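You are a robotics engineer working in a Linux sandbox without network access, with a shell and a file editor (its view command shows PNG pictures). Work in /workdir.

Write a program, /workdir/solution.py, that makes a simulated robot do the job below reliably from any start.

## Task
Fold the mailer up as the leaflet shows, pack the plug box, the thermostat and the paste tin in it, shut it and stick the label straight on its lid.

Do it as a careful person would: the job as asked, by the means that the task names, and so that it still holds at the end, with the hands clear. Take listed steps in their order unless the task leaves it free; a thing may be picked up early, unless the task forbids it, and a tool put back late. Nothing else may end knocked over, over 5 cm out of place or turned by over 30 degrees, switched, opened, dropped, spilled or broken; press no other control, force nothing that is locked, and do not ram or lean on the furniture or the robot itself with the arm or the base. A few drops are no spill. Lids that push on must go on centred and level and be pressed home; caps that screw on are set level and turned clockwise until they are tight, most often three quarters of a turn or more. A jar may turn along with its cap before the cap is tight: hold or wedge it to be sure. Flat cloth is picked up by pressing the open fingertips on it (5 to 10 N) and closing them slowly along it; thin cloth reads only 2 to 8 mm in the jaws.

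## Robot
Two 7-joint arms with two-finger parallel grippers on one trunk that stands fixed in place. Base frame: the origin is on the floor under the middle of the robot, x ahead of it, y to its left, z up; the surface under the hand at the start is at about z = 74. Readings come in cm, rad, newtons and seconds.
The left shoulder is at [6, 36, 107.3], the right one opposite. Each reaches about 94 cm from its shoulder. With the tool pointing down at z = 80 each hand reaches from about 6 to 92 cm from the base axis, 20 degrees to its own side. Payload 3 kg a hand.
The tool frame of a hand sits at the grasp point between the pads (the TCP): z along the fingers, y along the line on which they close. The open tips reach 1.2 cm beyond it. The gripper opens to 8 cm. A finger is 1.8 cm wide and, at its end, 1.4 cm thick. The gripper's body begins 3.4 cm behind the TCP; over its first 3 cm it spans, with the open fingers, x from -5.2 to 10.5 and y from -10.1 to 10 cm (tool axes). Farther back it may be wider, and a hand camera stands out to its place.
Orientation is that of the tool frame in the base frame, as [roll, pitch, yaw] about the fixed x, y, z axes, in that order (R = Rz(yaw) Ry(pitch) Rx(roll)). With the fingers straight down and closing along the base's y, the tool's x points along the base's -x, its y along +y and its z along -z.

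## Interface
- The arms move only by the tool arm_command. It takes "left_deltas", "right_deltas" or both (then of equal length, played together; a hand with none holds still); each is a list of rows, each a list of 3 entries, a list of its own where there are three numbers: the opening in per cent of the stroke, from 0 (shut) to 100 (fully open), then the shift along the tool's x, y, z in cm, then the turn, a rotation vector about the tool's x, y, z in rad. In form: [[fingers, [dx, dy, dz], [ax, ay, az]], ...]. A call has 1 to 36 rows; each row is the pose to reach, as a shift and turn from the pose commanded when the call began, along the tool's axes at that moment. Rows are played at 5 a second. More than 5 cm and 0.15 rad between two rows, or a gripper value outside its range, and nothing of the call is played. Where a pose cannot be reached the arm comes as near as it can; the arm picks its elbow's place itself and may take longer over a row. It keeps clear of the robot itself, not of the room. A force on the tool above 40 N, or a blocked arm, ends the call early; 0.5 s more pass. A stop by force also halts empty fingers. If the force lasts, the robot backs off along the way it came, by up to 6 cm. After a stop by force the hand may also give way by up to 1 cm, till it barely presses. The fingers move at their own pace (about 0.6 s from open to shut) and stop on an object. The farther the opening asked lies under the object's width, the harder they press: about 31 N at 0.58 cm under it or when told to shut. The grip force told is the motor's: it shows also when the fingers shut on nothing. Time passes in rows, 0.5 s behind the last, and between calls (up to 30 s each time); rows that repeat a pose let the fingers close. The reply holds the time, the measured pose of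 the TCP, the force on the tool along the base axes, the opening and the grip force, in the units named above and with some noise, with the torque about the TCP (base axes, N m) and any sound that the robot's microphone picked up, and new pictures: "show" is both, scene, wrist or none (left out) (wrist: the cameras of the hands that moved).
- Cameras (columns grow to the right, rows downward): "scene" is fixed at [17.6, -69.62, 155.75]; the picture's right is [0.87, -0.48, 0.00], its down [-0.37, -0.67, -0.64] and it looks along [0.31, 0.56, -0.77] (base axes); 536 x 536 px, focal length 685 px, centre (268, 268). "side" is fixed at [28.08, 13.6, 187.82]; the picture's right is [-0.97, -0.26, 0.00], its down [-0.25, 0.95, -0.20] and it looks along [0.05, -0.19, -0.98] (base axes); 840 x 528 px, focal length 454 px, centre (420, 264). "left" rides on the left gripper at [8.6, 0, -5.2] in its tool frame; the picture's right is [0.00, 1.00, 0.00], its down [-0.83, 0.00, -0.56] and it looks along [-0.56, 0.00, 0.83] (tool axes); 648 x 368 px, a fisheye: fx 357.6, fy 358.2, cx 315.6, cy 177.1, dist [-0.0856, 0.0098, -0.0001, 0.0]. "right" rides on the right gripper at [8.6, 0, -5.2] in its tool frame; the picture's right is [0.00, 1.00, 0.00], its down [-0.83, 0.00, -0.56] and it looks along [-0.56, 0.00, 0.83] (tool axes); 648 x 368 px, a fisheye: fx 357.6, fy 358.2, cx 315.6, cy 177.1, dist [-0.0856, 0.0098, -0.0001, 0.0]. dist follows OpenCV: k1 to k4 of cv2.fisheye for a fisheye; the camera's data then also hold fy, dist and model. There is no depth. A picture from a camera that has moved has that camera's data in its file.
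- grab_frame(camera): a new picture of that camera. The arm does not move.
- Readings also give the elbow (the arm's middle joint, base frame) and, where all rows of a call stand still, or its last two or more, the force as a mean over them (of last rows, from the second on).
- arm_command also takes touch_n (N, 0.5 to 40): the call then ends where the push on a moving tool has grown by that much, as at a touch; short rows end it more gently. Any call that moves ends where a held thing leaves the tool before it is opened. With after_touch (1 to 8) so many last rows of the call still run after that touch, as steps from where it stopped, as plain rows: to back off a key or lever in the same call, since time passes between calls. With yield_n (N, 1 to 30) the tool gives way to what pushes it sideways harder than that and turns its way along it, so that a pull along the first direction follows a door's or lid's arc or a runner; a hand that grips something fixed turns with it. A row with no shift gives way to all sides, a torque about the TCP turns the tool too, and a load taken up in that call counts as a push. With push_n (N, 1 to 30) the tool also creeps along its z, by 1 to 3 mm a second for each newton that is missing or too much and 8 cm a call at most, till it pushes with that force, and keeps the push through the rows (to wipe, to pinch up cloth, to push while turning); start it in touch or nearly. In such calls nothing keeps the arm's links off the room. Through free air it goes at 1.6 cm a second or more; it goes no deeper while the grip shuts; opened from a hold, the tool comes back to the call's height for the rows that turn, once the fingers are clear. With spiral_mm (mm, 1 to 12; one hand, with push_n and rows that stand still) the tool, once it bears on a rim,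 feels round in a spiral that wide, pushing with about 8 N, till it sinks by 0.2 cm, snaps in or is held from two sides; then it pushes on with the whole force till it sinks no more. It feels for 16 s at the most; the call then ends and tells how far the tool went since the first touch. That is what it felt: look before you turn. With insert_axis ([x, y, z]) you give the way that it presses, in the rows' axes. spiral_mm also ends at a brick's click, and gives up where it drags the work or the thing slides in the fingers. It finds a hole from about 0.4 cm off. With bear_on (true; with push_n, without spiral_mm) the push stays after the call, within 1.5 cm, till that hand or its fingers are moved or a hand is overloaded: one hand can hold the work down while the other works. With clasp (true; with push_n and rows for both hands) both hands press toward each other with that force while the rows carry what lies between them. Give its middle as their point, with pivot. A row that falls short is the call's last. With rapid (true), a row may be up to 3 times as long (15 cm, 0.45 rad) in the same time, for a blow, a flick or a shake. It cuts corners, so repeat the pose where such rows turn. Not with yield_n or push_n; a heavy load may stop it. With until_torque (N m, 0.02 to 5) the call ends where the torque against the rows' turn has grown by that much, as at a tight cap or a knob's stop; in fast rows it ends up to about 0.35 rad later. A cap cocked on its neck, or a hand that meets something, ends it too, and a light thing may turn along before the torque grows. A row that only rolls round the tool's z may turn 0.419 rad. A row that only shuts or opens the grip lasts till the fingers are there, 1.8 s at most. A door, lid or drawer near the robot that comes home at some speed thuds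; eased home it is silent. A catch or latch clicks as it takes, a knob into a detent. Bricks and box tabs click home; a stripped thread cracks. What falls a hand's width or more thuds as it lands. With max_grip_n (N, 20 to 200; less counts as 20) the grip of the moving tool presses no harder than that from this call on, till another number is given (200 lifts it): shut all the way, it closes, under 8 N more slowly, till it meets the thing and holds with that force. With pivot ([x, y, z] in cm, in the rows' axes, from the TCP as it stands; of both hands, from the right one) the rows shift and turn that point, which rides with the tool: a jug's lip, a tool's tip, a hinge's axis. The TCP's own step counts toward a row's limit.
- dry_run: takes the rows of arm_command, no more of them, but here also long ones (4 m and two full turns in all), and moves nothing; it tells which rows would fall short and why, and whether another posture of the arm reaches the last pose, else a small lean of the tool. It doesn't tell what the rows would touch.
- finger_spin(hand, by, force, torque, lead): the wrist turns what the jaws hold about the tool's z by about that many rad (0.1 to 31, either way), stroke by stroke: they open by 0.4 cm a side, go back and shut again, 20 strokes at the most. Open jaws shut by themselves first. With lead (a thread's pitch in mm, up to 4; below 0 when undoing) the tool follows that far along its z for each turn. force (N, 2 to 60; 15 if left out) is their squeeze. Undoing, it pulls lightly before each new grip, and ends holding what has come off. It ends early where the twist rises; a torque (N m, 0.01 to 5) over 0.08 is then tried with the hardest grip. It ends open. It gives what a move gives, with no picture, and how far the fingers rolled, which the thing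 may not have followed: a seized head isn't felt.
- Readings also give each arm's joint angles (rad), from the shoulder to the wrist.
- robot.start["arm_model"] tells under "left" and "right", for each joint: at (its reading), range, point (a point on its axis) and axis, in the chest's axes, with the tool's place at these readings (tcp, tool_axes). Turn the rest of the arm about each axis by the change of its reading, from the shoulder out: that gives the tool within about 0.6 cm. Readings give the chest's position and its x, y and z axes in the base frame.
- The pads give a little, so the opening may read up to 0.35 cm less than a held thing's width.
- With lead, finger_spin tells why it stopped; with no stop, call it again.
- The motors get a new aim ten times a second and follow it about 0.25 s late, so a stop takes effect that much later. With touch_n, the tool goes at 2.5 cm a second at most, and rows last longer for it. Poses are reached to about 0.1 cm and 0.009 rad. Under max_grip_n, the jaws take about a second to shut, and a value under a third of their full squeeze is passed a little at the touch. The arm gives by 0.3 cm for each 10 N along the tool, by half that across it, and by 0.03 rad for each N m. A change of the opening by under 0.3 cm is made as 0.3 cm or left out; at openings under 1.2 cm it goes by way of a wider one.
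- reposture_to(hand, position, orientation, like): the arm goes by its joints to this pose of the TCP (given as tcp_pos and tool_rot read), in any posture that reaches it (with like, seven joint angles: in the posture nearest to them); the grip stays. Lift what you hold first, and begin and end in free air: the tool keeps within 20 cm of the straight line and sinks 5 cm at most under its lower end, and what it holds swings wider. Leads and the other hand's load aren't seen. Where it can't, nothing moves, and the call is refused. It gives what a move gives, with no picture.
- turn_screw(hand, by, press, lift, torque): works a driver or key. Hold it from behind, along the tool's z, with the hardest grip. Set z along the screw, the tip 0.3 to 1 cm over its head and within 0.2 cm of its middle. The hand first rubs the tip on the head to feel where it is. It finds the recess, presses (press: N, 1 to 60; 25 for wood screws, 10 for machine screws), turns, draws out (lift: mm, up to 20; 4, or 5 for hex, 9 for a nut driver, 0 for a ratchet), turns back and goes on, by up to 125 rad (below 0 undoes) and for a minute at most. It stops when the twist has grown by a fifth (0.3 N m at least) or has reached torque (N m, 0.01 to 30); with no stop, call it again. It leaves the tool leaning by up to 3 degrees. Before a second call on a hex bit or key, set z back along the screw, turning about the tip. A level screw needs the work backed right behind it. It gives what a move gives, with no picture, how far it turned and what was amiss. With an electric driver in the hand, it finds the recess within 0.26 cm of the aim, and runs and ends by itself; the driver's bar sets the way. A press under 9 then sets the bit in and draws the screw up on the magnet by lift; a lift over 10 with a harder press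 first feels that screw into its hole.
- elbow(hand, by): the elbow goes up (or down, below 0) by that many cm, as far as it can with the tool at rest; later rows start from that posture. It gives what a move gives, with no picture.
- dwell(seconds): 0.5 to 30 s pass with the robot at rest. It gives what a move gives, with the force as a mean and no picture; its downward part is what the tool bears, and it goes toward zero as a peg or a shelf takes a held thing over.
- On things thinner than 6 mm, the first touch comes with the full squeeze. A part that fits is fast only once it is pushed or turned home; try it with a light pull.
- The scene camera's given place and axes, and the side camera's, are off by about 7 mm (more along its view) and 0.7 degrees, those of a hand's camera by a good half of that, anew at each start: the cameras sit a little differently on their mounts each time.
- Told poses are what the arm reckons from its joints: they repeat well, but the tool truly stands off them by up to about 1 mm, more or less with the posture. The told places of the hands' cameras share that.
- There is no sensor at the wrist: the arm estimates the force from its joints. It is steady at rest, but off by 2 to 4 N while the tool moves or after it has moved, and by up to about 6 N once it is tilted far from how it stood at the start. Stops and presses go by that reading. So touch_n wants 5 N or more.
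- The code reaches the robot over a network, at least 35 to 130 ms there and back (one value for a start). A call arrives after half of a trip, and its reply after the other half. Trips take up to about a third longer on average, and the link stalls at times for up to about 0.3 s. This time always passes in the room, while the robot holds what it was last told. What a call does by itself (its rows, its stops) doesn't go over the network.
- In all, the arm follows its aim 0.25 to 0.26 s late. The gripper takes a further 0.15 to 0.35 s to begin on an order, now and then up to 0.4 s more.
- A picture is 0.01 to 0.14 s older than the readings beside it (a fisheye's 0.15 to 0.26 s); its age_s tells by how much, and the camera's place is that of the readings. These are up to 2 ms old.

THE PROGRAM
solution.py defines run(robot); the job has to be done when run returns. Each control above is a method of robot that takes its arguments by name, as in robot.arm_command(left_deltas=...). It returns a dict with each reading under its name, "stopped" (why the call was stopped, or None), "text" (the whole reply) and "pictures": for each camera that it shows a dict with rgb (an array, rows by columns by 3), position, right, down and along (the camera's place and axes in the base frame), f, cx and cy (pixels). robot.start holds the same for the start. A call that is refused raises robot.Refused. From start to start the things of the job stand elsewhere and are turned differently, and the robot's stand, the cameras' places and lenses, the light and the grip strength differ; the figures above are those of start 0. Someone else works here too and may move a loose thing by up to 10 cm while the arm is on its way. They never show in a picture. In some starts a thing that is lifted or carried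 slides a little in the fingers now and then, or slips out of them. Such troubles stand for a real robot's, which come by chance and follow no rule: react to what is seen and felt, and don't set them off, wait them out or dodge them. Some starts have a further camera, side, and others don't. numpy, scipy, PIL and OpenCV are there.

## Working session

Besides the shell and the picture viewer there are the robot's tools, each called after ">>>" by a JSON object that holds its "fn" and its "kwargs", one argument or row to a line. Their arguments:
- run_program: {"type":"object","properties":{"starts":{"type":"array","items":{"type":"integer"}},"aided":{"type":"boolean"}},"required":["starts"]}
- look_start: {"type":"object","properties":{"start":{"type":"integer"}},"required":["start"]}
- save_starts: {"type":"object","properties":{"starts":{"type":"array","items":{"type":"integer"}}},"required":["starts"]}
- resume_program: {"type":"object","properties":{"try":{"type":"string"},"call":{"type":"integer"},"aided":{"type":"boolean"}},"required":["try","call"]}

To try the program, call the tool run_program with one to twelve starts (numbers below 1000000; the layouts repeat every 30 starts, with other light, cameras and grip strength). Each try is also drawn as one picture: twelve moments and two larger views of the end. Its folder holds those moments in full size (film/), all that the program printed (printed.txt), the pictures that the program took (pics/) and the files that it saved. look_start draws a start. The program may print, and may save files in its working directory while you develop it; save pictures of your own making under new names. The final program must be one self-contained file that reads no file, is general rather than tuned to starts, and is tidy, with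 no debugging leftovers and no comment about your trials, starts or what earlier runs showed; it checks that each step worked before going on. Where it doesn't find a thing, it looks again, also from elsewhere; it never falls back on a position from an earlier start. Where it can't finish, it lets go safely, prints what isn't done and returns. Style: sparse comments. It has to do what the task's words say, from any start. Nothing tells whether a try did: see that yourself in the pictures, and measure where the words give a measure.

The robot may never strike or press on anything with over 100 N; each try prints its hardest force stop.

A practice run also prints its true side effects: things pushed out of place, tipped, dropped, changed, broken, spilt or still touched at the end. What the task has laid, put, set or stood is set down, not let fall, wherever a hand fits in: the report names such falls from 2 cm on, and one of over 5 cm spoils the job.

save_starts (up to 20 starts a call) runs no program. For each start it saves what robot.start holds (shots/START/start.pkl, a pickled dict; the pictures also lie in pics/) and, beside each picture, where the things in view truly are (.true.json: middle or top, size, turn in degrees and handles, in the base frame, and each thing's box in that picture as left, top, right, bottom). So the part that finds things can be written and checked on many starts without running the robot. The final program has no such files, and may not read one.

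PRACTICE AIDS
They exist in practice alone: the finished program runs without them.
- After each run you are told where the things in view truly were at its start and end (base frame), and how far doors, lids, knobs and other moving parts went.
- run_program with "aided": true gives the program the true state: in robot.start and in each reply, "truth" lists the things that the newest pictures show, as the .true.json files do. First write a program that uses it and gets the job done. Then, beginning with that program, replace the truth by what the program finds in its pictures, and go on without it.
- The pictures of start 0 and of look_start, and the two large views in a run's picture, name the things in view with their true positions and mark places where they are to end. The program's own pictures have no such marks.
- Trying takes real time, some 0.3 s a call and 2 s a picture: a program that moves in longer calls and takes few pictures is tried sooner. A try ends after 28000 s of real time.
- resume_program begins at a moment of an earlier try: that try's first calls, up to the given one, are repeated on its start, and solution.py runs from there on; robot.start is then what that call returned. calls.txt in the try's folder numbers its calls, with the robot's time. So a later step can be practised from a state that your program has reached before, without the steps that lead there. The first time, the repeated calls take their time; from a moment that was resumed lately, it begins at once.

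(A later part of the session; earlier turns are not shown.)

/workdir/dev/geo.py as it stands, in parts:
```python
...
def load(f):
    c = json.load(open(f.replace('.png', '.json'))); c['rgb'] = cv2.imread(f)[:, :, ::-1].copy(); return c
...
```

```bash
cd /workdir; cat dev/mock.py dev/chk.py dev/srch.py dev/geo.py; ls runs; ls runs/048*; cat runs/048*/printed.txt; tail -5 runs/048*/calls.txt
```

```text
"""kinematic stand-in for the robot: python dev/mock.py START [yaw x y]"""
import sys, pickle, json, glob, copy, numpy as np
from scipy.spatial.transform import Rotation
S = {}; exec(open('/workdir/solution.py').read(), S)
SEEN = set()
class Robot:
    class Refused(Exception): pass
    def __init__(s, n):
        s.start = pickle.load(open(f'/workdir/shots/{n}/start.pkl', 'rb')); s.T = {}
        for f in glob.glob(f'/workdir/shots/{n}/pics/*.true.json'):
            for t in json.load(open(f))['things']: s.T.setdefault(t['name'], t)
        s.T = {k: v for k, v in s.T.items() if 'now' not in v}
        s.arms = {h: S['Arm'](s.start, h) for h in S['HANDS']}; s.r = dict(s.start); s.n = 0; s.t = 0
        s.q = {h: np.array(s.start[h + '_joint angles']) for h in s.arms}; s.P = {}
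        for h in s.arms:
            s.P[h] = S['shift'](s.start[h + '_tcp_pos']); s.P[h][:3, :3] = Rotation.from_euler('xyz', s.start[h + '_tool_rot']).as_matrix()
    def arm_command(s, **a):
        s.n += 1; rows = {h: a[h + '_deltas'] for h in s.arms if h + '_deltas' in a}; P0 = dict(s.P); worst = 99
        for i in range(len(next(iter(rows.values())))):
            s.t += .2
            for h, r in rows.items():
                g, d, w = r[i]; D = S['shift'](d); D[:3, :3] = Rotation.from_rotvec(w).as_matrix(); T = P0[h] @ D
                E = S['inv'](s.P[h]) @ T; assert np.linalg.norm(E[:3, 3]) <= 5 and np.linalg.norm(S['rotvec'](E)) <= .15 and 0 <= g <= 100 and len(r) <= 36
                q = s.arms[h].solve(T, s.q[h])
                if q is None:
                    if s.n not in SEEN: print('  mock: call', s.n, h, 'unreachable', T[:3, 3], s.q[h]); SEEN.add(s.n)
                else: s.q[h] = q
                s.P[h] = T; s.r[h + "_grip_width"] = max(.3, g * .08)
            A, B = (s.arms[h].balls(s.q[h]) for h in s.arms)
            worst = min(worst, (np.linalg.norm(A[:, None, :3] - B[None, :, :3], axis=2) - A[:, None, 3] - B[None, :, 3]).min(),
                        S['box_distance'](S['apply'](S['inv'](s.P['left']) @ s.P['right'], S['box_points'](S['hand_boxes'](100)[6:], 2)), S['hand_boxes'](100)[6:]).min())
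        if worst < .5: print('  mock: call', s.n, 'arms near %.1f' % worst)
        for h in s.arms:
            s.r[h + '_tcp_pos'] = s.P[h][:3, 3].tolist(); s.r[h + '_tool_rot'] = Rotation.from_matrix(s.P[h][:3, :3]).as_euler('xyz').tolist(); s.r[h + '_joint angles'] = s.q[h].tolist()
        s.r['stopped'] = None; s.r['text'] = ''; return dict(s.r)
    def dwell(s, seconds): s.t += seconds; return dict(s.r)
    def grab_frame(s, camera): return dict(s.r, truth=list(s.T.values()))
r = Robot(int(sys.argv[1]))
if len(sys.argv) > 2: r.T['mailer'].update(yaw=float(sys.argv[2]), centre=[float(sys.argv[3]), float(sys.argv[4]), 74.1])
S['KNOWN'].update(json.loads(__import__('os').environ.get('FOLDS', '{}')))
S['report'] = lambda rig, *a, **k: S['true_box'](r.T)
S['run'](r); print('mock ok', r.n, 'calls', round(r.t), 's')
"""offline clearance checks in the mailer frame"""
import functools, pickle
exec(open('/workdir/src/a_core.py').read()); exec(open('/workdir/src/b_rig.py').read()); _s = open('/workdir/src/d_job.py').read(); exec(_s[:_s.index('class Job')])
np.set_printoptions(suppress=True, precision=2, linewidth=160)
@functools.lru_cache(None)
def hp(g):
    B = hand_boxes(g); a = np.linspace(0, 2 * np.pi, 24, endpoint=False)
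    wrist = np.array([(4.6 * np.cos(t), 4.6 * np.sin(t), -z) for t in a for z in np.arange(10.4, 29.5, 1.5)])
    return box_points(B[:6], .4), np.vstack([box_points(B[6:], .7), wrist])
def panel_dist(P, name, F):
    Q = apply(inv(F[name]), P); O = PANELS[name][3][:, :2]
    e = np.roll(O, -1, 0) - O; n = np.c_[e[:, 1], -e[:, 0]]; n /= np.linalg.norm(n, axis=1)[:, None]
    n *= np.sign(((O - O.mean(0)) * n).sum(1))[:, None]
    d2 = (Q[:, :2] @ n.T - (O * n).sum(1)).max(1); dz = np.abs(Q[:, 2] - .15) - .15
    return (np.hypot(np.maximum(d2, 0), np.maximum(dz, 0)) + np.minimum(np.maximum(d2, dz), 0)).min()
def clear(T, g, folds, B=np.eye(4)):
    F = {k: B @ v for k, v in panel_frames(folds).items()}; out = []
    for P in hp(round(g)):
        P = apply(T, P); d = {n: panel_dist(P, n, F) for n in PANELS}; d['table'] = P[:, 2].min(); out.append(d)
    return out
def show(tag, T, g, folds, other=None, B=np.eye(4), n=2):
    f, b = clear(T, g, folds, B); low = lambda d: ' '.join('%s %.2f' % (k, d[k]) for k in sorted(d, key=d.get)[:n])
    s = '%-8s fing: %-38s body: %-38s' % (tag, low(f), low(b))
    if other is not None: s += ' hands %.2f' % hands(T, g, *other)
    print(s)
def hands(T, g, T2, g2):
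    W = np.array([((-4.2, -4.2, -29), (4.2, 4.2, -10.4))])
    return box_distance(apply(inv(T2) @ T, np.vstack(hp(round(g)))), np.vstack([hand_boxes(g2), W])).min()
START = pickle.load(open('/workdir/shots/15/start.pkl', 'rb'))
ARMS = {h: Arm(START, h) for h in HANDS}
def reach(h, Ts):
    a = ARMS[h]; T0 = a.forward(a.q0)[0]; best = None
    for mid in (None, 1, -1):
        way = [Ts[0]] if mid is None else [shift(Ts[0][:3, 3] - T0[:3, 3]) @ T0 @ turn(EZ, 100 * mid), Ts[0]]
        P = [T0]
        for T in way: P += between(P[-1], T)
        n = len(P)
        for T in Ts[1:]: P += between(P[-1], T)
        Q = a.follow(P, a.q0)
        if Q is not None: return np.array(Q[n - 1:])
def touch(R, g, folds, name, flat, gap=0.):
    """pose with orientation R whose tip middle is under the flat point of the panel, just touching its outer face"""
    F = panel_frames(folds); P = apply(F[name], vec(*flat, 0)); n = -F[name][:3, 2]; lo, hi = 0., 5.
    for _ in range(9):
        m = (lo + hi) / 2; T = shift(P + n * m) @ R @ shift(0, 0, -.4)
        if panel_dist(apply(T, hp(g)[0]), name, F) > gap: hi = m
        else: lo = m
    return shift(P + n * hi) @ R @ shift(0, 0, -.4), hi
def orient(az, lean, spin):
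    """leaning toward azimuth az; spin 0 = camera on top"""
    d = vec(cos(az), sin(az), 0)
    return tool(vec(0, 0, 0), -d * sin(lean) - EZ * cos(lean), -d * cos(lean) + EZ * sin(lean)) @ turn(EZ, spin)
def worst(T, g, folds, target, other=None):
    f, b = clear(T, g, folds); d = {'f ' + k: v for k, v in f.items() if k not in target}; d.update({'b ' + k: v for k, v in b.items()})
    if other is not None: d['hands'] = hands(T, g, *other) - 1.5
    k = min(d, key=d.get); return d[k], k
def gap(qa, qb):
    A, B = ARMS['left'].balls(qa), ARMS['right'].balls(qb)
    return (np.linalg.norm(A[:, None, :3] - B[None, :, :3], axis=2) - A[:, None, 3] - B[None, :, 3]).min()
def presser(x, y, az, lean):
    d = vec(cos(az), sin(az), 0); return tool(vec(x, y, CARD), -d * sin(lean) - EZ * cos(lean), d, at=(.9, 0, TIP))
"""grid search for stick orientations"""
exec(open('/workdir/dev/chk.py').read())
import itertools
@functools.lru_cache(None)
def cp(g):
    B = hand_boxes(g); a = np.linspace(0, 2 * np.pi, 14, endpoint=False)
    wrist = np.array([(4.6 * np.cos(t), 4.6 * np.sin(t), -z) for t in a for z in np.arange(10.4, 29.5, 2.5)])
    return box_points(B[:6], .9), np.vstack([box_points(B[6:], 1.6), wrist])
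COARSE = {n: outer_face(n, .7) for n in PANELS}
def solid(g): return np.vstack([hand_boxes(g), [((-4.2, -4.2, -29), (4.2, 4.2, -10.4))]])
def score(T, g, F, skip, other=None, cloud=None):
    """min clearance: hand boxes against panel point clouds, table, other hand"""
    B = solid(g); Ti = inv(T); rest, own = cloud
    d = {'card': box_distance(apply(Ti, rest), B).min(), 'own': box_distance(apply(Ti, own), B[6:]).min(), 'table': apply(T, np.vstack(cp(g)))[:, 2].min() - .3}
    if other is not None: d['hands'] = box_distance(apply(Ti @ other[0], cp(other[1])[1]), B).min() - 1.5
    k = min(d, key=d.get); return d[k], k
def clouds(folds, skip):
    F = panel_frames(folds); P = {n: apply(F[n], COARSE[n] + (0, 0, .15)) for n in PANELS}
    rest = np.vstack([p for n, p in P.items() if n not in skip]); return F, (rest[rest[:, 2] > .6], np.vstack([P[n] for n in skip]))
def search(name, pts, angles, variants, grid, other=None, cap=1.5):
    Rs = list(itertools.product(*grid)); out = np.full((len(angles), len(Rs), len(pts)), 9.)
    for i, e in enumerate(angles):
        for f in variants:
            f = dict(f, **{name: e}); F, cl = clouds(f, [name])
            for j, r in enumerate(Rs):
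                for k, pt in enumerate(pts):
                    if out[i, j, k] < 0: continue
                    T = against(leaning(*r), name, pt, f); m = -apply(inv(F[name]), apply(T, (0, 0, .4)))[2]
                    out[i, j, k] = min(out[i, j, k], score(T, 0, F, name, other, cl)[0] if m < 2.6 else -1)
    return Rs, out
def best(Rs, out, pts, angles, n=4, cap=1.5):
    lean = np.array([r[1] for r in Rs])[:, None]
    for i in range(len(angles) - 1):
        w = out[i:i + 2].min(0); o = np.argsort(-(np.minimum(w, cap) - .004 * lean).ravel())[:n]
        print(angles[i:i + 2], ['%s %s %.1f' % (Rs[q // len(pts)], pts[q % len(pts)], w.ravel()[q]) for q in o])
def slide_in(R, start, direction, name, folds, far=8):
    """moves the tool (tip middle at start) along direction till the fingers touch the panel; None if it misses"""
    F = panel_frames(folds)[name]; face = apply(F, FACES[name]); fingers = hand_boxes(0)[:6]; T = shift(start) @ R @ shift(0, 0, -TIP); s = 0
    for _ in range(14):
        d = box_distance(apply(inv(T), face), fingers).min()
        if d < .04: return T if s > 0 else None
        T = shift(direction * d) @ T; s += d
        if s > far: return None
    return T if d < .15 else None
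def search2(name, pts, angles, variants, grid, other=None, lap=.9):
    """the tip's middle lies over flat point pt (seen along the panel's normal)"""
    Rs = list(itertools.product(*grid)); out = np.full((len(angles), len(Rs), len(pts)), 9.)
    for i, e in enumerate(angles):
        for f in variants:
            f = dict(f, **{name: e}); F, cl = clouds(f, [name]); n = F[name][:3, 2]
            for j, r in enumerate(Rs):
                R = leaning(*r)
                for k, pt in enumerate(pts):
                    if out[i, j, k] < 0: continue
                    T = slide_in(R, apply(F[name], (*pt, -6)), n, name, f)
                    out[i, j, k] = -2 if T is None else min(out[i, j, k], score(T, 0, F, name, other, cl)[0])
    return Rs, out
def check_sweep(name, point, keys, variants, other=None, step=15):
    K = np.array(keys, float)
    for e in span(K[0, 0], K[-1, 0], step):
        r = [np.interp(e, K[:, 0], K[:, i]) for i in (1, 2, 3)]; s = ''
        for f in variants:
            f = dict(f, **{name: e}); F, cl = clouds(f, [name]); T = against(leaning(*r), name, point, f); s += ' %s %.1f %s' % (T[:3, 3], *score(T, 0, F, name, other, cl))
        print('%4.0f' % e, s)
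import json, glob, pickle, numpy as np, cv2
def load(f):
    c = json.load(open(f.replace('.png', '.json'))); c['rgb'] = cv2.imread(f)[:, :, ::-1].copy(); return c
def project(c, P):
    D = np.asarray(P, float) - np.array(c['position'])
    x, y, z = D @ np.array(c['right']), D @ np.array(c['down']), D @ np.array(c['along'])
    if c.get('model') == 'fisheye':
        r = np.hypot(x, y) + 1e-9; t = np.arctan2(r, z); k = c['dist']
        d = t * (1 + k[0] * t**2 + k[1] * t**4 + k[2] * t**6 + k[3] * t**8)
        return np.stack([c['cx'] + c['f'] * d * x / r, c['cy'] + c['fy'] * d * y / r], -1)
    return np.stack([c['cx'] + c['f'] * x / z, c['cy'] + c['f'] * y / z], -1)
def rect(c, o, u, v, ur, vr, s, grid=1, lab=2):
    """picture of the plane o + a u + b v; a to the right, b up"""
    a = np.arange(ur[0], ur[1], 1 / s); b = np.arange(vr[1], vr[0], -1 / s)
    A, B = np.meshgrid(a, b)
    q = project(c, np.array(o) + A[..., None] * np.array(u) + B[..., None] * np.array(v)).astype(np.float32) - 0.5
    im = cv2.remap(np.ascontiguousarray(c['rgb'][:, :, ::-1]), q[..., 0], q[..., 1], cv2.INTER_CUBIC)
    if grid:
        for x in np.arange(np.ceil(ur[0]), ur[1], grid):
            for y in np.arange(np.ceil(vr[0]), vr[1], grid):
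                cv2.circle(im, (int(round((x - ur[0]) * s)), int(round((vr[1] - y) * s))), 1, (0, 255, 255) if (x % 5 or y % 5) else (0, 0, 255), -1)
        for x in np.arange(np.ceil(ur[0]), ur[1], 1):
            if x % lab == 0: cv2.putText(im, '%d' % x, (int((x - ur[0]) * s) - 6, im.shape[0] - 4), 0, .4, (0, 255, 0), 1)
        for y in np.arange(np.ceil(vr[0]), vr[1], 1):
            if y % lab == 0: cv2.putText(im, '%d' % y, (2, int((vr[1] - y) * s) + 4), 0, .4, (0, 255, 0), 1)
    return im
003_start0
004_start0
005_start0
006_start15
007_start15
008_start15
009_start15
010_start15
011_start15
012_start15
013_start15
014_start15
015_start15
016_start15
017_start15
018_start15
019_start15
020_start15
021_start15
022_start15
023_start15
024_start15
025_start15
026_start15
027_start15
028_start15
029_start15
030_start15
031_start15
032_start15
033_start15
034_start15
035_start15
036_start15
037_start15
038_start15
039_start15
040_start15
041_start15
042_start15
043_start15
044_start15
045_start15
046_start15
047_start15
048_start15
calls.txt
film
film.png
pics
printed.txt
solution.py
resume: box [55.1  8.7] -108.1 z0.05 t0 |front=91 RFE=81 RBE=26 RW=47 | l [-7.24 -6.08  6.13] F[-1 -1  4] w0.26 | r [19.01  3.24 10.56] F[-2 -2  0] w0.00
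Traceback (most recent call last):
  File "solution.py", line 678, in run
    rig.go('right', [shift(3 * B[:3, 0] + 4 * EZ) @ out, out]); rig.go('right', way[:1], step=1)
    ~~~~~~^^^^^^^^^^^^^^^^^^^^^^^^^^^^^^^^^^^^^^^^^^^^^^^^^^^^
  File "solution.py", line 367, in go
    self.play({hand: self.rows(hand, way, step, angle)}, **options)
    ~~~~~~~~~^^^^^^^^^^^^^^^^^^^^^^^^^^^^^^^^^^^^^^^^^^^^^^^^^^^^^^
  File "solution.py", line 659, in _logged
    q0 = {h: self.joints(h) for h in rows}; T0 = dict(self.aim); _play(self, rows, **o)
                                                                 ~~~~~^^^^^^^^^^^^^^^^^
  File "solution.py", line 354, in play
    raise Stopped(self.reply['stopped'] or short)
<run_path>.Stopped: stopped in row 3 (right hand): the force on the tool passed its limit at 40 N (the readings are from after the stop); the commanded pose is now the measured one
168 302.8 s grab_frame
169 302.9 s grab_frame
170 302.9 s grab_frame
171 306.3 s arm_command
172 307.6 s arm_command
```

View /workdir/pics/layouts.png

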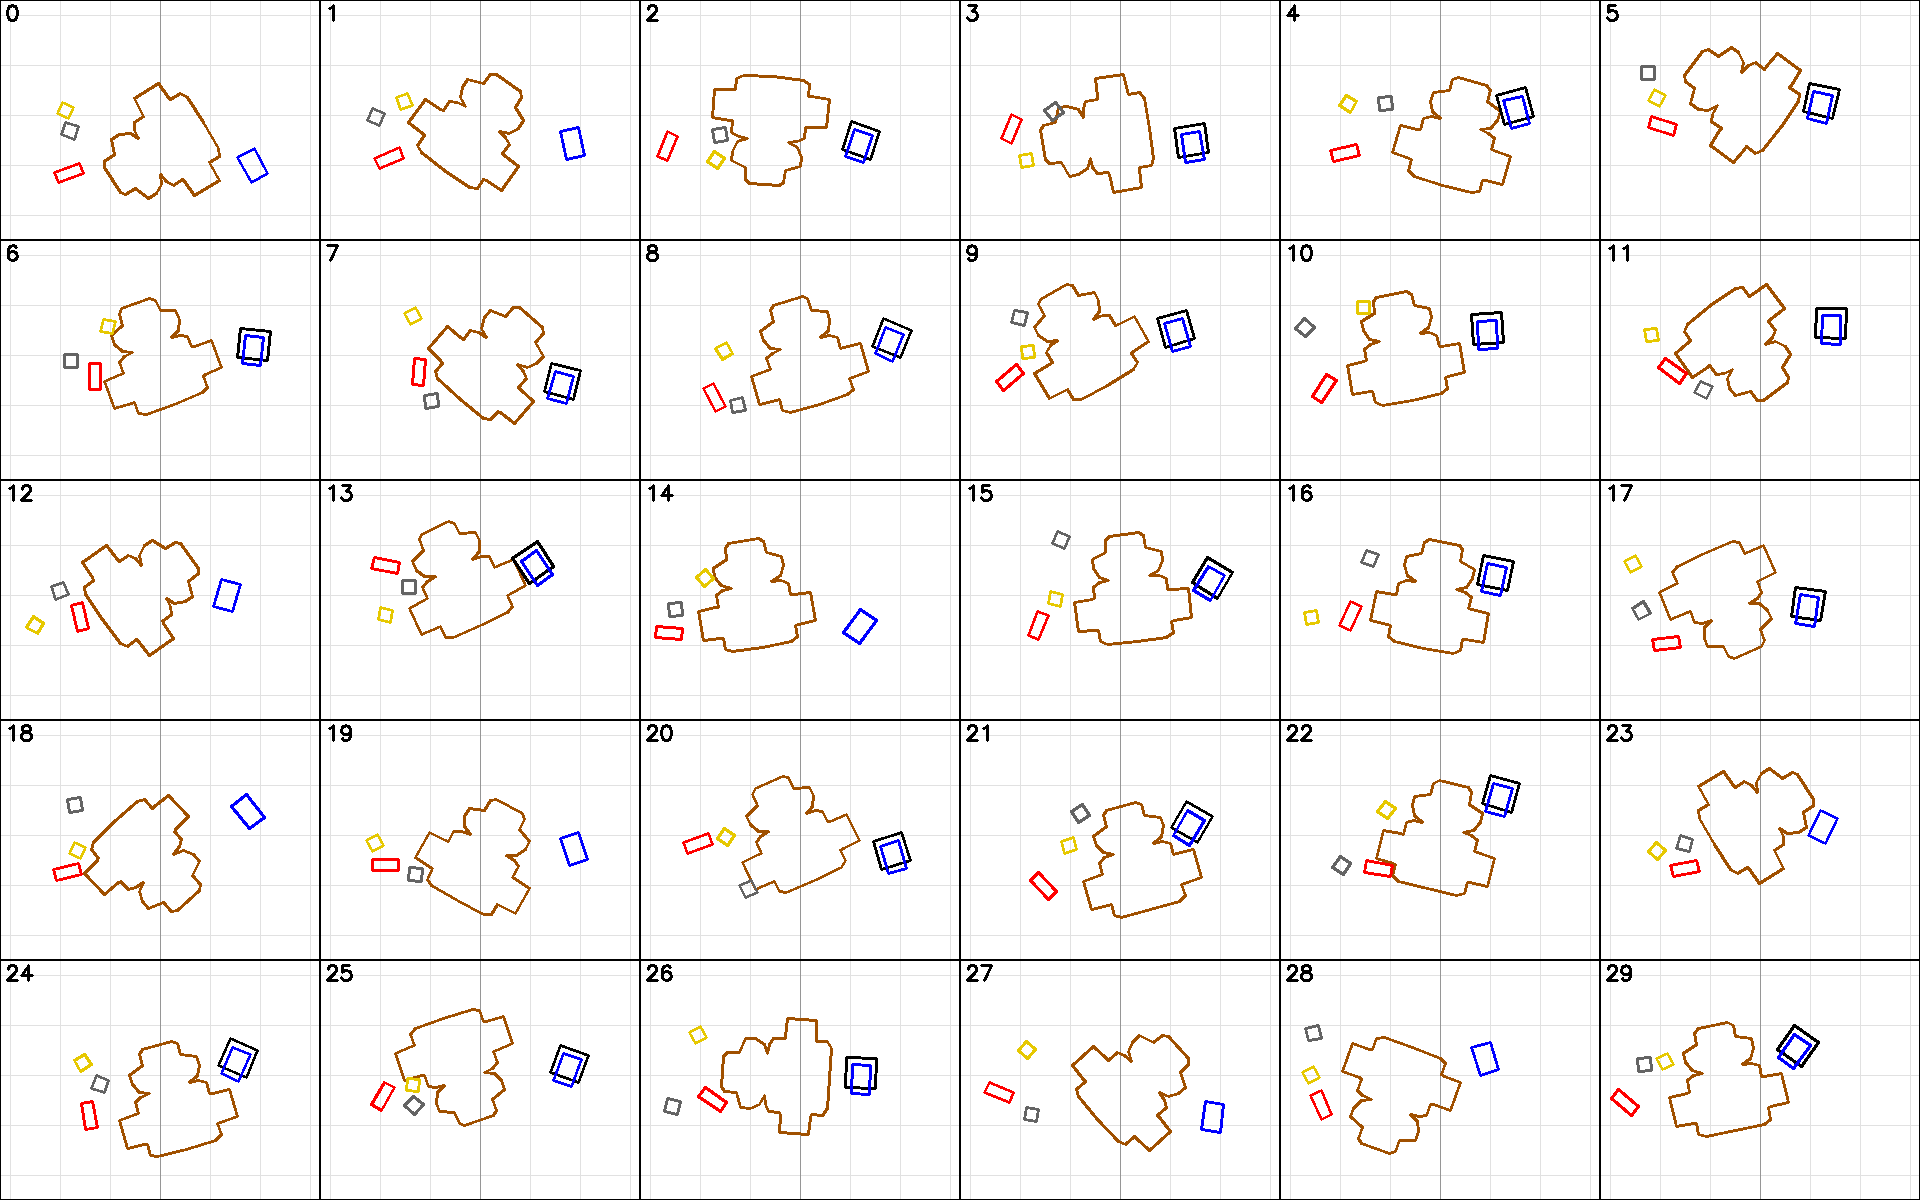

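View /workdir/runs/048_start15/film.png

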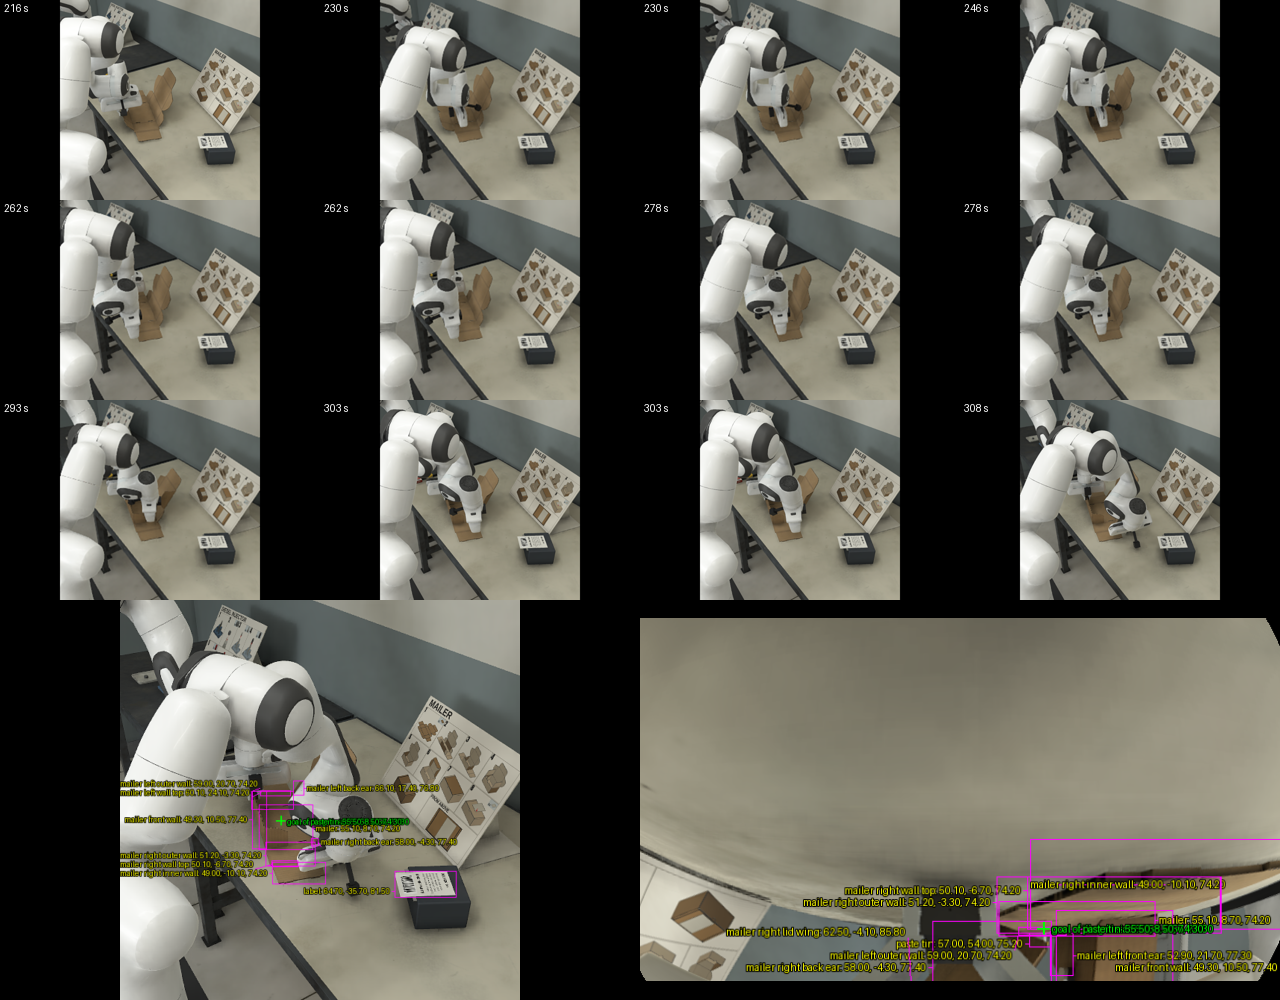

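```bash
cd /workdir; ls pics; ls runs/048*/pics runs/048*/film; cat shots/15/pics/*side.true.json | python -c "
import json,sys
d=json.load(sys.stdin)
for k in d:
    if k!='things': print(k,d[k])
for t in d['things']: print(t)
" | cut -c1-420
```

```text
a.png
b.png
layouts.png
sheet0.png
sheet1.png
sheet2.png
runs/048_start15/film:
00_216s.png
01_230s.png
02_230s.png
03_246s.png
04_262s.png
05_262s.png
06_278s.png
07_278s.png
08_293s.png
09_303s.png
10_303s.png
11_308s.png

runs/048_start15/pics:
207_right.json
207_right.png
208_side.json
208_side.png
209_scene.json
209_scene.png
210_left.json
210_left.png
211_right.json
211_right.png
time_s 0.0
{'name': 'mailer', 'centre': [54.0, -5.3, 74.1], 'size': [18.6, 12.3, 0.3], 'yaw': -83.0, 'tilt': 0, 'foot_top_z': [74.0, 74.3], 'box': [419, 258, 561, 388]}
{'name': 'plug box', 'centre': [47.8, 32.7, 74.9], 'size': [10.5, 4.5, 1.8], 'yaw': -22.0, 'tilt': 0, 'foot_top_z': [74.0, 75.8], 'box': [251, 172, 322, 226]}
{'name': 'mailer inside', 'top': [54.4, -5.3, 74.3], 'size': [14.2, 9.6], 'yaw': -83.0}
{'name': 'thermostat', 'centre': [82.0, 23.6, 76.2], 'size': [5.2, 5.2, 4.4], 'yaw': 160.0, 'tilt': 0, 'foot_top_z': [74.0, 78.3], 'box': [449, 68, 480, 98]}
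{'name': 'paste tin', 'centre': [58.5, 25.8, 75.2], 'size': [4.9, 4.9, 2.5], 'yaw': 167.0, 'tilt': 0, 'foot_top_z': [74.0, 76.5], 'box': [346, 161, 376, 194]}
{'name': 'label', 'centre': [64.7, -35.7, 81.5], 'size': [7.6, 11.4, 0.0], 'yaw': -121.0, 'tilt': 0, 'foot_top_z': [81.4, 81.6]}
{'name': 'label feeder', 'centre': [66.9, -37.0, 77.7], 'size': [12.0, 11.8, 7.5], 'yaw': -121.0, 'tilt': 0, 'foot_top_z': [74.0, 81.5]}
{'name': 'mailer left inner wall', 'centre': [51.6, 14.3, 74.1], 'handles': [[51.4, 16.7, 74.1]], 'moves': 'turns', 'axis': [0.99, 0.12, 0.0], 'pivot': [52.0, 11.1, 74.1], 'now': 0.0, 'shut_open': [90.0, 0.0], 'box': [352, 217, 423, 295]}
{'name': 'mailer right inner wall', 'centre': [56.4, -24.9, 74.1], 'handles': [[56.7, -27.3, 74.1]], 'moves': 'turns', 'axis': [-0.99, -0.12, 0.0], 'pivot': [56.0, -21.7, 74.1], 'now': 0.0, 'shut_open': [90.0, 0.0], 'box': [560, 349, 606, 434]}
{'name': 'mailer right wall top', 'centre': [56.0, -21.4, 74.1], 'moves': 'turns', 'axis': [-0.99, -0.12, 0.0], 'pivot': [55.9, -21.0, 74.1], 'now': 0.0, 'shut_open': [90.0, 0.0], 'box': [557, 347, 599, 413]}
{'name': 'mailer right outer wall', 'centre': [55.5, -17.8, 74.1], 'moves': 'turns', 'axis': [-0.99, -0.12, 0.0], 'pivot': [55.1, -14.6, 74.1], 'now': 0.0, 'shut_open': [90.0, 0.0], 'box': [519, 322, 597, 413]}
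{'name': 'mailer right back ear', 'centre': [64.6, -15.9, 74.1], 'handles': [[64.5, -18.1, 74.1]], 'moves': 'turns', 'axis': [-0.99, -0.12, 0.0], 'pivot': [64.5, -13.1, 74.1], 'now': 0.0, 'shut_open': [90.0, 0.0], 'box': [560, 289, 605, 338]}
{'name': 'mailer left wall top', 'centre': [52.1, 10.8, 74.1], 'moves': 'turns', 'axis': [0.99, 0.12, 0.0], 'pivot': [52.1, 10.4, 74.1], 'now': 0.0, 'shut_open': [90.0, 0.0], 'box': [383, 236, 427, 297]}
{'name': 'mailer left outer wall', 'centre': [52.5, 7.2, 74.1], 'moves': 'turns', 'axis': [0.99, 0.12, 0.0], 'pivot': [52.9, 4.0, 74.1], 'now': 0.0, 'shut_open': [90.0, 0.0], 'box': [384, 236, 462, 321]}
{'name': 'mailer right front ear', 'centre': [46.2, -18.1, 74.1], 'handles': [[46.9, -20.2, 74.1]], 'moves': 'turns', 'axis': [-0.99, -0.12, 0.0], 'pivot': [45.7, -15.4, 74.1], 'now': -0.0, 'shut_open': [90.0, 0.0], 'box': [496, 388, 547, 434]}
{'name': 'mailer right lid wing', 'centre': [73.9, -13.6, 74.1], 'handles': [[75.4, -15.8, 74.1]], 'moves': 'turns', 'axis': [-0.99, -0.12, 0.0], 'pivot': [73.3, -11.2, 74.1], 'now': 0.0, 'shut_open': [90.0, 0.0], 'box': [577, 229, 635, 287]}
```

```bash
cd /workdir; python - <<'E'
import cv2
for f in ['pics/a.png','pics/b.png','pics/sheet0.png']:
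    print(f, cv2.imread(f).shape)
im=cv2.imread('runs/048_start15/film/00_216s.png'); print(im.shape)
E
ls runs/003*/pics | head -30
```

```text
pics/a.png (400, 1280, 3)
pics/b.png (736, 1296, 3)
pics/sheet0.png (1440, 1920, 3)
(400, 640, 3)
000_left.json
000_left.png
000_right.json
000_right.png
000_scene.json
000_scene.png
000_side.json
000_side.png
002_side.json
002_side.png
003_scene.json
003_scene.png
005_right.json
005_right.png
007_right.json
007_right.png
010_right.json
010_right.png
013_right.json
013_right.png
014_scene.json
014_scene.png
015_side.json
015_side.png
```

View /workdir/runs/003_start0/pics/007_right.png

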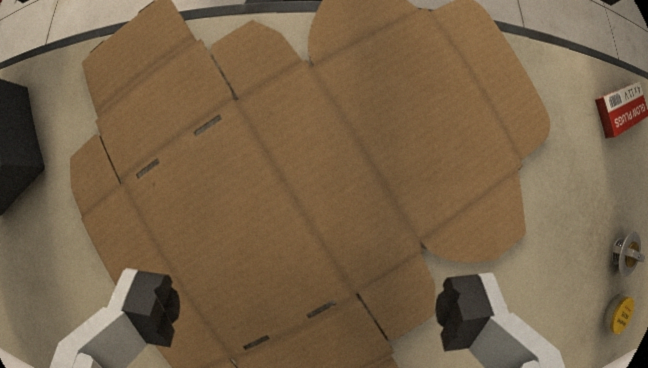

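View /workdir/runs/003_start0/pics/010_right.png

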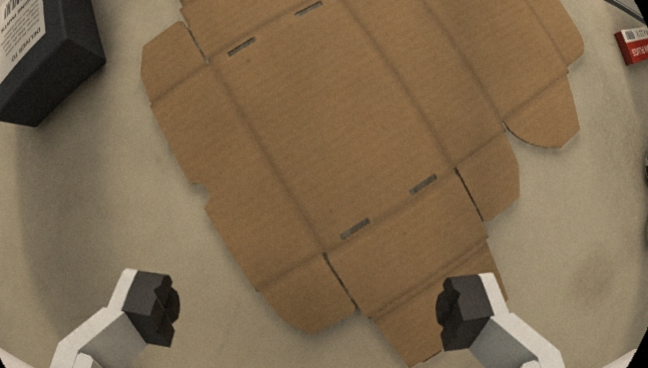

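```bash
cd /workdir; for f in dev/e[1-4].py; do echo "== $f"; cat $f | cut -c1-220; done; for r in 004 005 006 007; do echo "== $r"; head -c 900 runs/${r}_*/printed.txt; done
```

```text
== dev/e1.py
def run(robot):
    b = Bot(robot)
    print(robot.start['truth'])
    b.move(left=[([35, 45, 110], DOWN)], right=[([35, -45, 110], DOWN)])
    print(b.last['text'])
    b.pic('side'); b.pic('scene')
    p, R = cam_pose([52, -2, 112], [52.01, -2, 74], [-1, 0, 0])
    print(b.move(right=[(p, R)])); r = robot.grab_frame(camera='right'); print(r['text'], r.get('truth'))
    p, R = cam_pose([45, 0, 102], [45.01, 0, 74], [-1, 0, 0])
    print(b.move(right=[(p, R)])); b.pic('right')
    p, R = cam_pose([55, -8, 102], [55.01, -8, 74], [-1, 0, 0])
    print(b.move(right=[(p, R)])); b.pic('right')
    p, R = cam_pose([68, 0, 108], [92, 5, 86], [0, 0, 1])
    print(robot.dry_run(right_deltas=[[100, (b.cmd['right'][1].T @ (p - b.cmd['right'][0])).tolist(), Rot.from_matrix(b.cmd['right'][1].T @ R).as_rotvec().tolist()]])['text'])
    p, R = cam_pose([70, 0, 108], [92, 5, 86], [0, 0, -1])
    print(b.move(right=[(p, R)])); b.pic('right'); b.pic('scene'); b.pic('side')
    print(b.last['text'])
== dev/e2.py
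def run(robot):
    b = Bot(robot)
    def look(h, eye, tgt, up, g=100):
        p, R = cam_pose(np.array(eye, float), tgt, up)
        st = b.move(**{h: [(p, R, g)]}); b.move(**{h: [(p, R, g)]})
        P, Q = b.pose(h)
        print(h, eye, st, 'err', np.round(P - p, 2), np.round(Rot.from_matrix(Q.T @ R).magnitude(), 3))
        return b.pic(h)
    b.move(left=[([35, 45, 110], DOWN)])
    look('right', [70, 0, 108], [92, 5, 86], [0, 0, -1])
    look('right', [75, 10, 106], [95, 16, 92], [0, 0, -1])
    look('right', [78, -6, 106], [98, -3, 92], [0, 0, -1])
    look('right', [76, -6, 93], [88, -3, 79], [0, 0, -1])
    look('right', [73, 12, 93], [85, 15, 79], [0, 0, -1])
    look('right', [45, -20, 110], [45.01, -20, 74], [-1, 0, 0])
    # feeder
    look('right', [39, -37, 99], [39.01, -37, 74], [-1, 0, 0])
    look('right', [25, -43, 93], [39, -37, 80], [0, 0, -1])
    look('right', [45, -20, 110], [45.01, -20, 74], [-1, 0, 0])
    # the left gripper from all sides
    b.move(left=[([50, 5, 110], frame([0, -1, 0], [-1, 0, 0]), 100)], right=[([50, -40, 125], DOWN)])
    print(b.last['text'])
    look('right', [50, 6, 135], [50.01, 6, 110], [-1, 0, 0])
    b.move(left=[([50, 5, 110], frame([0, -1, 0], [0, 0, -1]), 100)])
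    look('right', [50, 6, 135], [50.01, 6, 110], [-1, 0, 0])
    look('right', [50, 5, 127], [50.01, 5, 110], [-1, 0, 0])
    b.move(left=[([50, 5, 110], frame([0, -1, 0], [0, 0, -1]), 0)] * 5)
    look('right', [50, 5, 127], [50.01, 5, 110], [-1, 0, 0])
    b.move(left=[([50, 5, 110], frame([0, -1, 0], [-1, 0, 0]), 0)] * 5)
    look('right', [50, 5, 128], [50.01, 5, 110], [-1, 0, 0])
    print(b.last['text'])
    b.pic('scene'); b.pic('left')
== dev/e3.py
def run(robot):
    b = Bot(robot)
    log = {}
    def look(h, eye, tgt, up, name, g=100):
        p, R = cam_pose(np.array(eye, float), tgt, up)
        st = b.move(**{h: [(p, R, g)]}); b.move(**{h: [(p, R, g)]})
        P, Q = b.pose(h)
        print(h, eye, st, 'err', np.round(P - p, 2), np.round(Rot.from_matrix(Q.T @ R).magnitude(), 3))
        log[name] = (b.pic(h), b.pose('left'))
    b.move(left=[([55, 0, 95], frame([0, -1, 0], [-1, 0, 0]), 100)], right=[([50, -30, 115], DOWN)])
    look('right', [53, 3, 119], [53.01, 3, 95], [0, -1, 0], 'side_open')
    b.move(left=[([55, 0, 95], frame([0, -1, 0], [-1, 0, 0]), 0)] * 5)
    look('right', [55, 0, 110], [55.01, 0, 95], [0, 1, 0], 'side_shut')
    look('right', [55, 0, 120], [55.01, 0, 95], [0, 1, 0], 'tmp')
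    b.move(left=[([55, 0, 95], frame([0, -1, 0], [0, 0, 1]), 0)] * 5)
    look('right', [55, 3, 121], [55.01, 3, 95], [0, 1, 0], 'front_far')
    look('right', [55, -1, 111], [55.01, -1, 95], [0, 1, 0], 'front_shut')
    b.move(left=[([55, 0, 95], frame([0, -1, 0], [0, 0, 1]), 100)] * 5)
    look('right', [55, -1, 111], [55.01, -1, 95], [0, 1, 0], 'front_open')
    b.move(left=[([55, 0, 95], frame([0, -1, 0], [0, 0, 1]), 30)] * 5)
    look('right', [55, -1, 111], [55.01, -1, 95], [0, 1, 0], 'front_30')
    log['scene'] = (b.pic('scene'), b.pose('left'))
    pickle.dump(log, open('grip.pkl', 'wb'))
== dev/e4.py
def run(robot):
    b = Bot(robot)
    T = {t['name']: t for t in robot.start['truth']}
    M = MF(T['mailer']['centre'], T['mailer']['yaw'])
    Rr = frame([0, 0, -1], M.v(0, -1, 0))
    b.move(left=[([50, 30, 105], DOWN, 100)], right=[(M.p(4, -15, 6), Rr, 0)])
    b.move(right=[(M.p(4, -15, 2), Rr, 0)])
    b.move(step=.25, right=[(M.p(4, -15, 0), Rr)], opt=dict(touch_n=5)); print('table', brief(b, 'right'))
    b.sync('right'); b.move(right=[(M.p(4, -15, 3), Rr)]); b.sync('right')
    b.move(right=[(M.p(0, 0, 3), Rr, 100)]); b.move(right=[(M.p(0, 0, 2), Rr, 100)])
    b.move(step=.25, right=[(M.p(0, 0, 0), Rr)], opt=dict(touch_n=5)); print('card', brief(b, 'right'))
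    p, R = b.pose('right'); b.sync('right')
    for dz in (0, .1, .2, .3):
        b.move(right=[(p - [0, 0, dz], R)] * 3); print(dz, brief(b, 'right'))
    p = p - [0, 0, .15]
    b.move(step=1, right=[(p + [5, 0, 0], R)]); print(brief(b, 'right')); print(angles(truth(robot, ['side'])))
    b.move(step=1, turn=.05, right=[(p + [5, 0, 0], rv([0, 0, np.radians(-7)]) @ R)]); print(brief(b, 'right')); print(angles(truth(robot, ['side'])))
    b.move(step=1, turn=.05, right=[(p + [3, 5, 0], rv([0, 0, np.radians(-27)]) @ R)]); print(brief(b, 'right')); print(angles(truth(robot, ['side'])))
    b.move(step=1, turn=.05, right=[(p + [3, 5, 0], rv([0, 0, np.radians(-7)]) @ R)]); print(brief(b, 'right'))
    b.move(right=[(p + [3, 5, 10], DOWN)]); T = truth(robot, ['side']); print(angles(T))
    M = MF(T['mailer']['centre'], T['mailer']['yaw'])
    Rr = frame([0, 0, -1], M.v(0, -1, 0))
    b.move(right=[(M.p(4, -15, 6), Rr, 0)])
    Rl = frame(M.v(.3, -.3, -1), M.v(0, 1, 0))
    Rl = frame(M.v(0, -.5, -1), M.v(0, -1, 0))
    b.move(left=[(M.p(-5, 8, 12), Rl, 0)]); b.move(left=[(M.p(-5, 8, 2.5), Rl, 0)])
    b.move(step=.25, left=[(M.p(-5, 8, 0), Rl)], opt=dict(touch_n=8)); print('hold', brief(b, 'left'))
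    p, R = b.pose('left'); b.sync('left'); b.move(left=[(p - [0, 0, .2], R)] * 2); print('hold', brief(b, 'left'))
    print(angles(truth(robot)))
== 004
right [70, 0, 108] None err [-0.03  0.03 -0.01] 0.002
right [75, 10, 106] None err [-5.   -9.98  0.21] 0.177
right [78, -6, 106] None err [ -6.06 -10.15   0.44] 0.178
right [76, -6, 93] None err [ -8.51 -10.55   1.14] 0.172
right [73, 12, 93] None err [ -7.38 -10.43   0.71] 0.172
right [45, -20, 110] None err [-6.91 -7.74  7.35] 0.177
right [39, -37, 99] None err [-9.63 -7.7   9.28] 0.175
right [25, -43, 93] None err [-9.14 -7.04 10.83] 0.213
right [45, -20, 110] None err [-6.06 -7.97  6.69] 0.212
clock: 32.4
left_tcp_pos: [50.01, 5.06, 109.99]
left_tool_rot: [-1.576, 0.003, 3.14]
left_wrist_force: [0.3, 4.8, 2.6]
left_torque: [-0.09, -0.22, 0.2]
left_grip_width: 8.0
left_grasp_force: 0.1
left_joint angles: [0.688, -0.031, -0.421, 2.421, 1.754, 1.377, -0.843]
left_elbow: [13.19, 34.49, 139.08]
right_tcp_pos: [47.14, -46.91, 132.17]
right_tool_rot: [-3.089, -0.19, 3.059]
right_wrist_force== 005
right [53, 3, 119] None err [ 0.03  0.01 -0.03] 0.004
resync right clock: 16.0
left_tcp_pos: [54.6, -0.54, 94.11]
left_tool_rot: [-1.578, 0.03, -3.129]
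left_wrist_force: [0.7, 4.0, 2.0]
left_torque: [-0.04, -0.03, 0.26]
left_grip_width: 1.01
left_grasp_force: 0.0
left_joint angles: [0.264, 0.464, 0.086, 2.178, 1.864, 1.367, -1.138]
left_elbow: [26.61, 29.72, 131.9]
right [55, 0, 110] stopped in row 16 (left hand): the force on the tool passed its limit at 40 N (the readings are from after the stop) (hand on the other arm); the commanded pose is now the measured one err [-0.09  0.18  0.11] 0.007
right [55, 0, 120] None err [-0.02  0.2   0.04] 0.005
right [55, 3, 121] None err [-0.08  0.24  0.06] 0.008
right [55, -1, 111] None err [-0.1   0.16  0.08] 0.008
right [55, -1, 111] None err [-0.1   0.15  0.08] 0.008
right [55, -1, 111] None err [-0.1   0.15  0.08] 0.008
== 006
resync right clock: 5.0
left_tcp_pos: [49.99, 30.01, 104.96]
left_tool_rot: [3.142, 0.0, -3.141]
left_wrist_force: [-0.8, -0.4, -1.5]
left_torque: [-0.02, -0.01, 0.04]
left_grip_width: 8.0
left_grasp_force: 0.1
left_joint angles: [0.072, -0.286, 0.061, 2.44, 0.021, 0.988, 0.119]
left_elbow: [4.98, 35.6, 139.9]
r
table right pos [39.59, -11.04, 75.24] F [-0.2, 0.7, 1.4] w 0.0 stopped in row 6 (right hand): the force on the tool passed its limit at 40 N (the readings are from after the stop); the commanded pose is now the measured one
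resync right clock: 9.6
left_tcp_pos: [49.99, 30.01, 104.97]
left_tool_rot: [3.142, 0.0, -3.141]
left_wrist_force: [-1.1, 0.1, -0.6]
left_torque: [-0.05, -0.06, 0.04]
left_grip_width: 8.0
left_grasp_force: 0.1
left_joint angles: [0.072, -0.286, 0.061, 2.44, 0.021, 0.988, 0.119]
left_elbow: [4.98, 35.6, 139.91]
r
card right pos [54.02, -5.34, 75.55] F [-0.9, 0== 007
hold left pos [61.96, 1.61, 75.74] F [-4.7, 0.6, 10.2] w 0.0 
right pos [40.8, -10.23, 75.31] F [-0.8, 0.8, 1.3] w 0.0 
-13.8 right pos [41.33, -10.24, 75.38] F [-1.8, 0.1, 0.7] w 0.0  [-4.2, 0.1, 9.8]
-13.6 right pos [41.46, -10.21, 75.4] F [-1.8, 0.3, 0.6] w 0.0  [-4.6, 0.2, 10.2]
-13.5 right pos [41.62, -10.14, 75.36] F [-2.3, 0.3, 0.2] w 0.0  [-4.3, 0.5, 10.1]
-13.4 right pos [41.67, -10.19, 75.37] F [-2.6, 0.4, -0.3] w 0.0  [-4.2, 0.3, 9.9]
-13.3 right pos [41.69, -10.23, 75.34] F [-3.8, -0.9, 0.0] w 0.0  [-3.5, 0.3, 9.5]
10 right pos [41.9, -10.21, 76.39] F [-2.6, -0.1, -0.2] w 0.0  [-2.6, -0.2, 9.4]
[54.7, -4.3, 74.2] y-83.0 t0 | BW=0 FW=0 LBE=0 LFE=0 LLW=0 LOW=0 LWT=0 LID=0 RFE=0 ROW=0
20 right pos [42.21, -10.17, 77.53] F [-1.7, 1.2, 0.6] w 0.0  [-2.6, -0.3, 9.5]
[54.7, -4.3, 74.2] y-83.0 t0 | BW=0 FW=0 LBE=0 LIW=0 LLW=0 LOW=0 LWT=0 LID=0 RFE=0 ROW=0
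40 right pos [43.31, -10.01,
```

```bash
cd /workdir; cat runs/006_*/printed.txt | grep -v '^left_\|^r$' | cut -c1-200 | head -40
```

```text
resync right clock: 5.0
table right pos [39.59, -11.04, 75.24] F [-0.2, 0.7, 1.4] w 0.0 stopped in row 6 (right hand): the force on the tool passed its limit at 40 N (the readings are from after the stop); the commanded pose
resync right clock: 9.6
card right pos [54.02, -5.34, 75.55] F [-0.9, 0.4, 2.8] w 7.94 stopped in row 5 (right hand): the force on the tool changed by as much as was asked; the commanded pose now lies on the row's line, as f
0 right pos [54.02, -5.34, 75.55] F [-0.9, 0.5, 2.8] w 7.94 
0.1 right pos [54.02, -5.34, 75.54] F [-0.8, 0.7, 5.0] w 7.94 
0.2 right pos [54.02, -5.34, 75.54] F [-1.7, 0.1, 7.5] w 7.94 
0.3 right pos [54.02, -5.34, 75.53] F [-2.4, -0.3, 9.9] w 7.94 
resync right clock: 15.3
right pos [54.86, -5.34, 75.52] F [-1.8, 1.3, 3.0] w 7.94 stopped in row 3 (right hand): the force on the tool passed its limit at 40 N (the readings are from after the stop); the commanded pose is no
[54.4, -5.3, 74.1] y-83.0 t0 | BW=0 FW=0 LBE=0 LFE=0 LOW=0 LWT=0 RBE=0 RFE=0 ROW=0 RWT=0
right pos [59.0, -5.28, 75.52] F [-3.3, 1.5, 2.7] w 7.94 
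[55.0, -5.2, 74.1] y-83.0 t0 | BW=0 FW=0 LBE=0 LOW=0 LWT=0 LID=0 RBE=0 RFE=0 ROW=0 RWT=0
right pos [57.01, -0.31, 75.53] F [0.1, -1.4, 3.3] w 7.94 
[54.5, -4.2, 74.1] y-85.0 t0 | BW=0 FW=0 LBE=0 LFE=0 LIW=0 LOW=0 LWT=0 LID=0 RBE=0 ROW=0
right pos [57.04, -0.23, 75.51] F [-1.4, -1.0, 4.1] w 7.94 
[54.5, -4.2, 74.1] y-84.0 t0 | BW=0 FW=0 LBE=0 LFE=0 LIW=0 LOW=0 LWT=0 LID=0 RBE=0 ROW=0
resync left clock: 29.8
righ
hold left pos [61.97, 1.63, 75.8] F [-1.9, -0.8, 0.1] w 0.0 stopped in row 6 (left hand): the force on the tool changed by as much as was asked; the commanded pose now lies on the row's line, as far a
hold left pos [61.99, 1.62, 75.79] F [-3.5, 0.0, 4.2] w 0.0 
[54.6, -4.3, 74.2] y-84.0 t0 | BW=0 FW=0 LBE=0 LIW=0 LLW=0 LOW=0 LWT=0 LID=0 RBE=0 RFE=0
```

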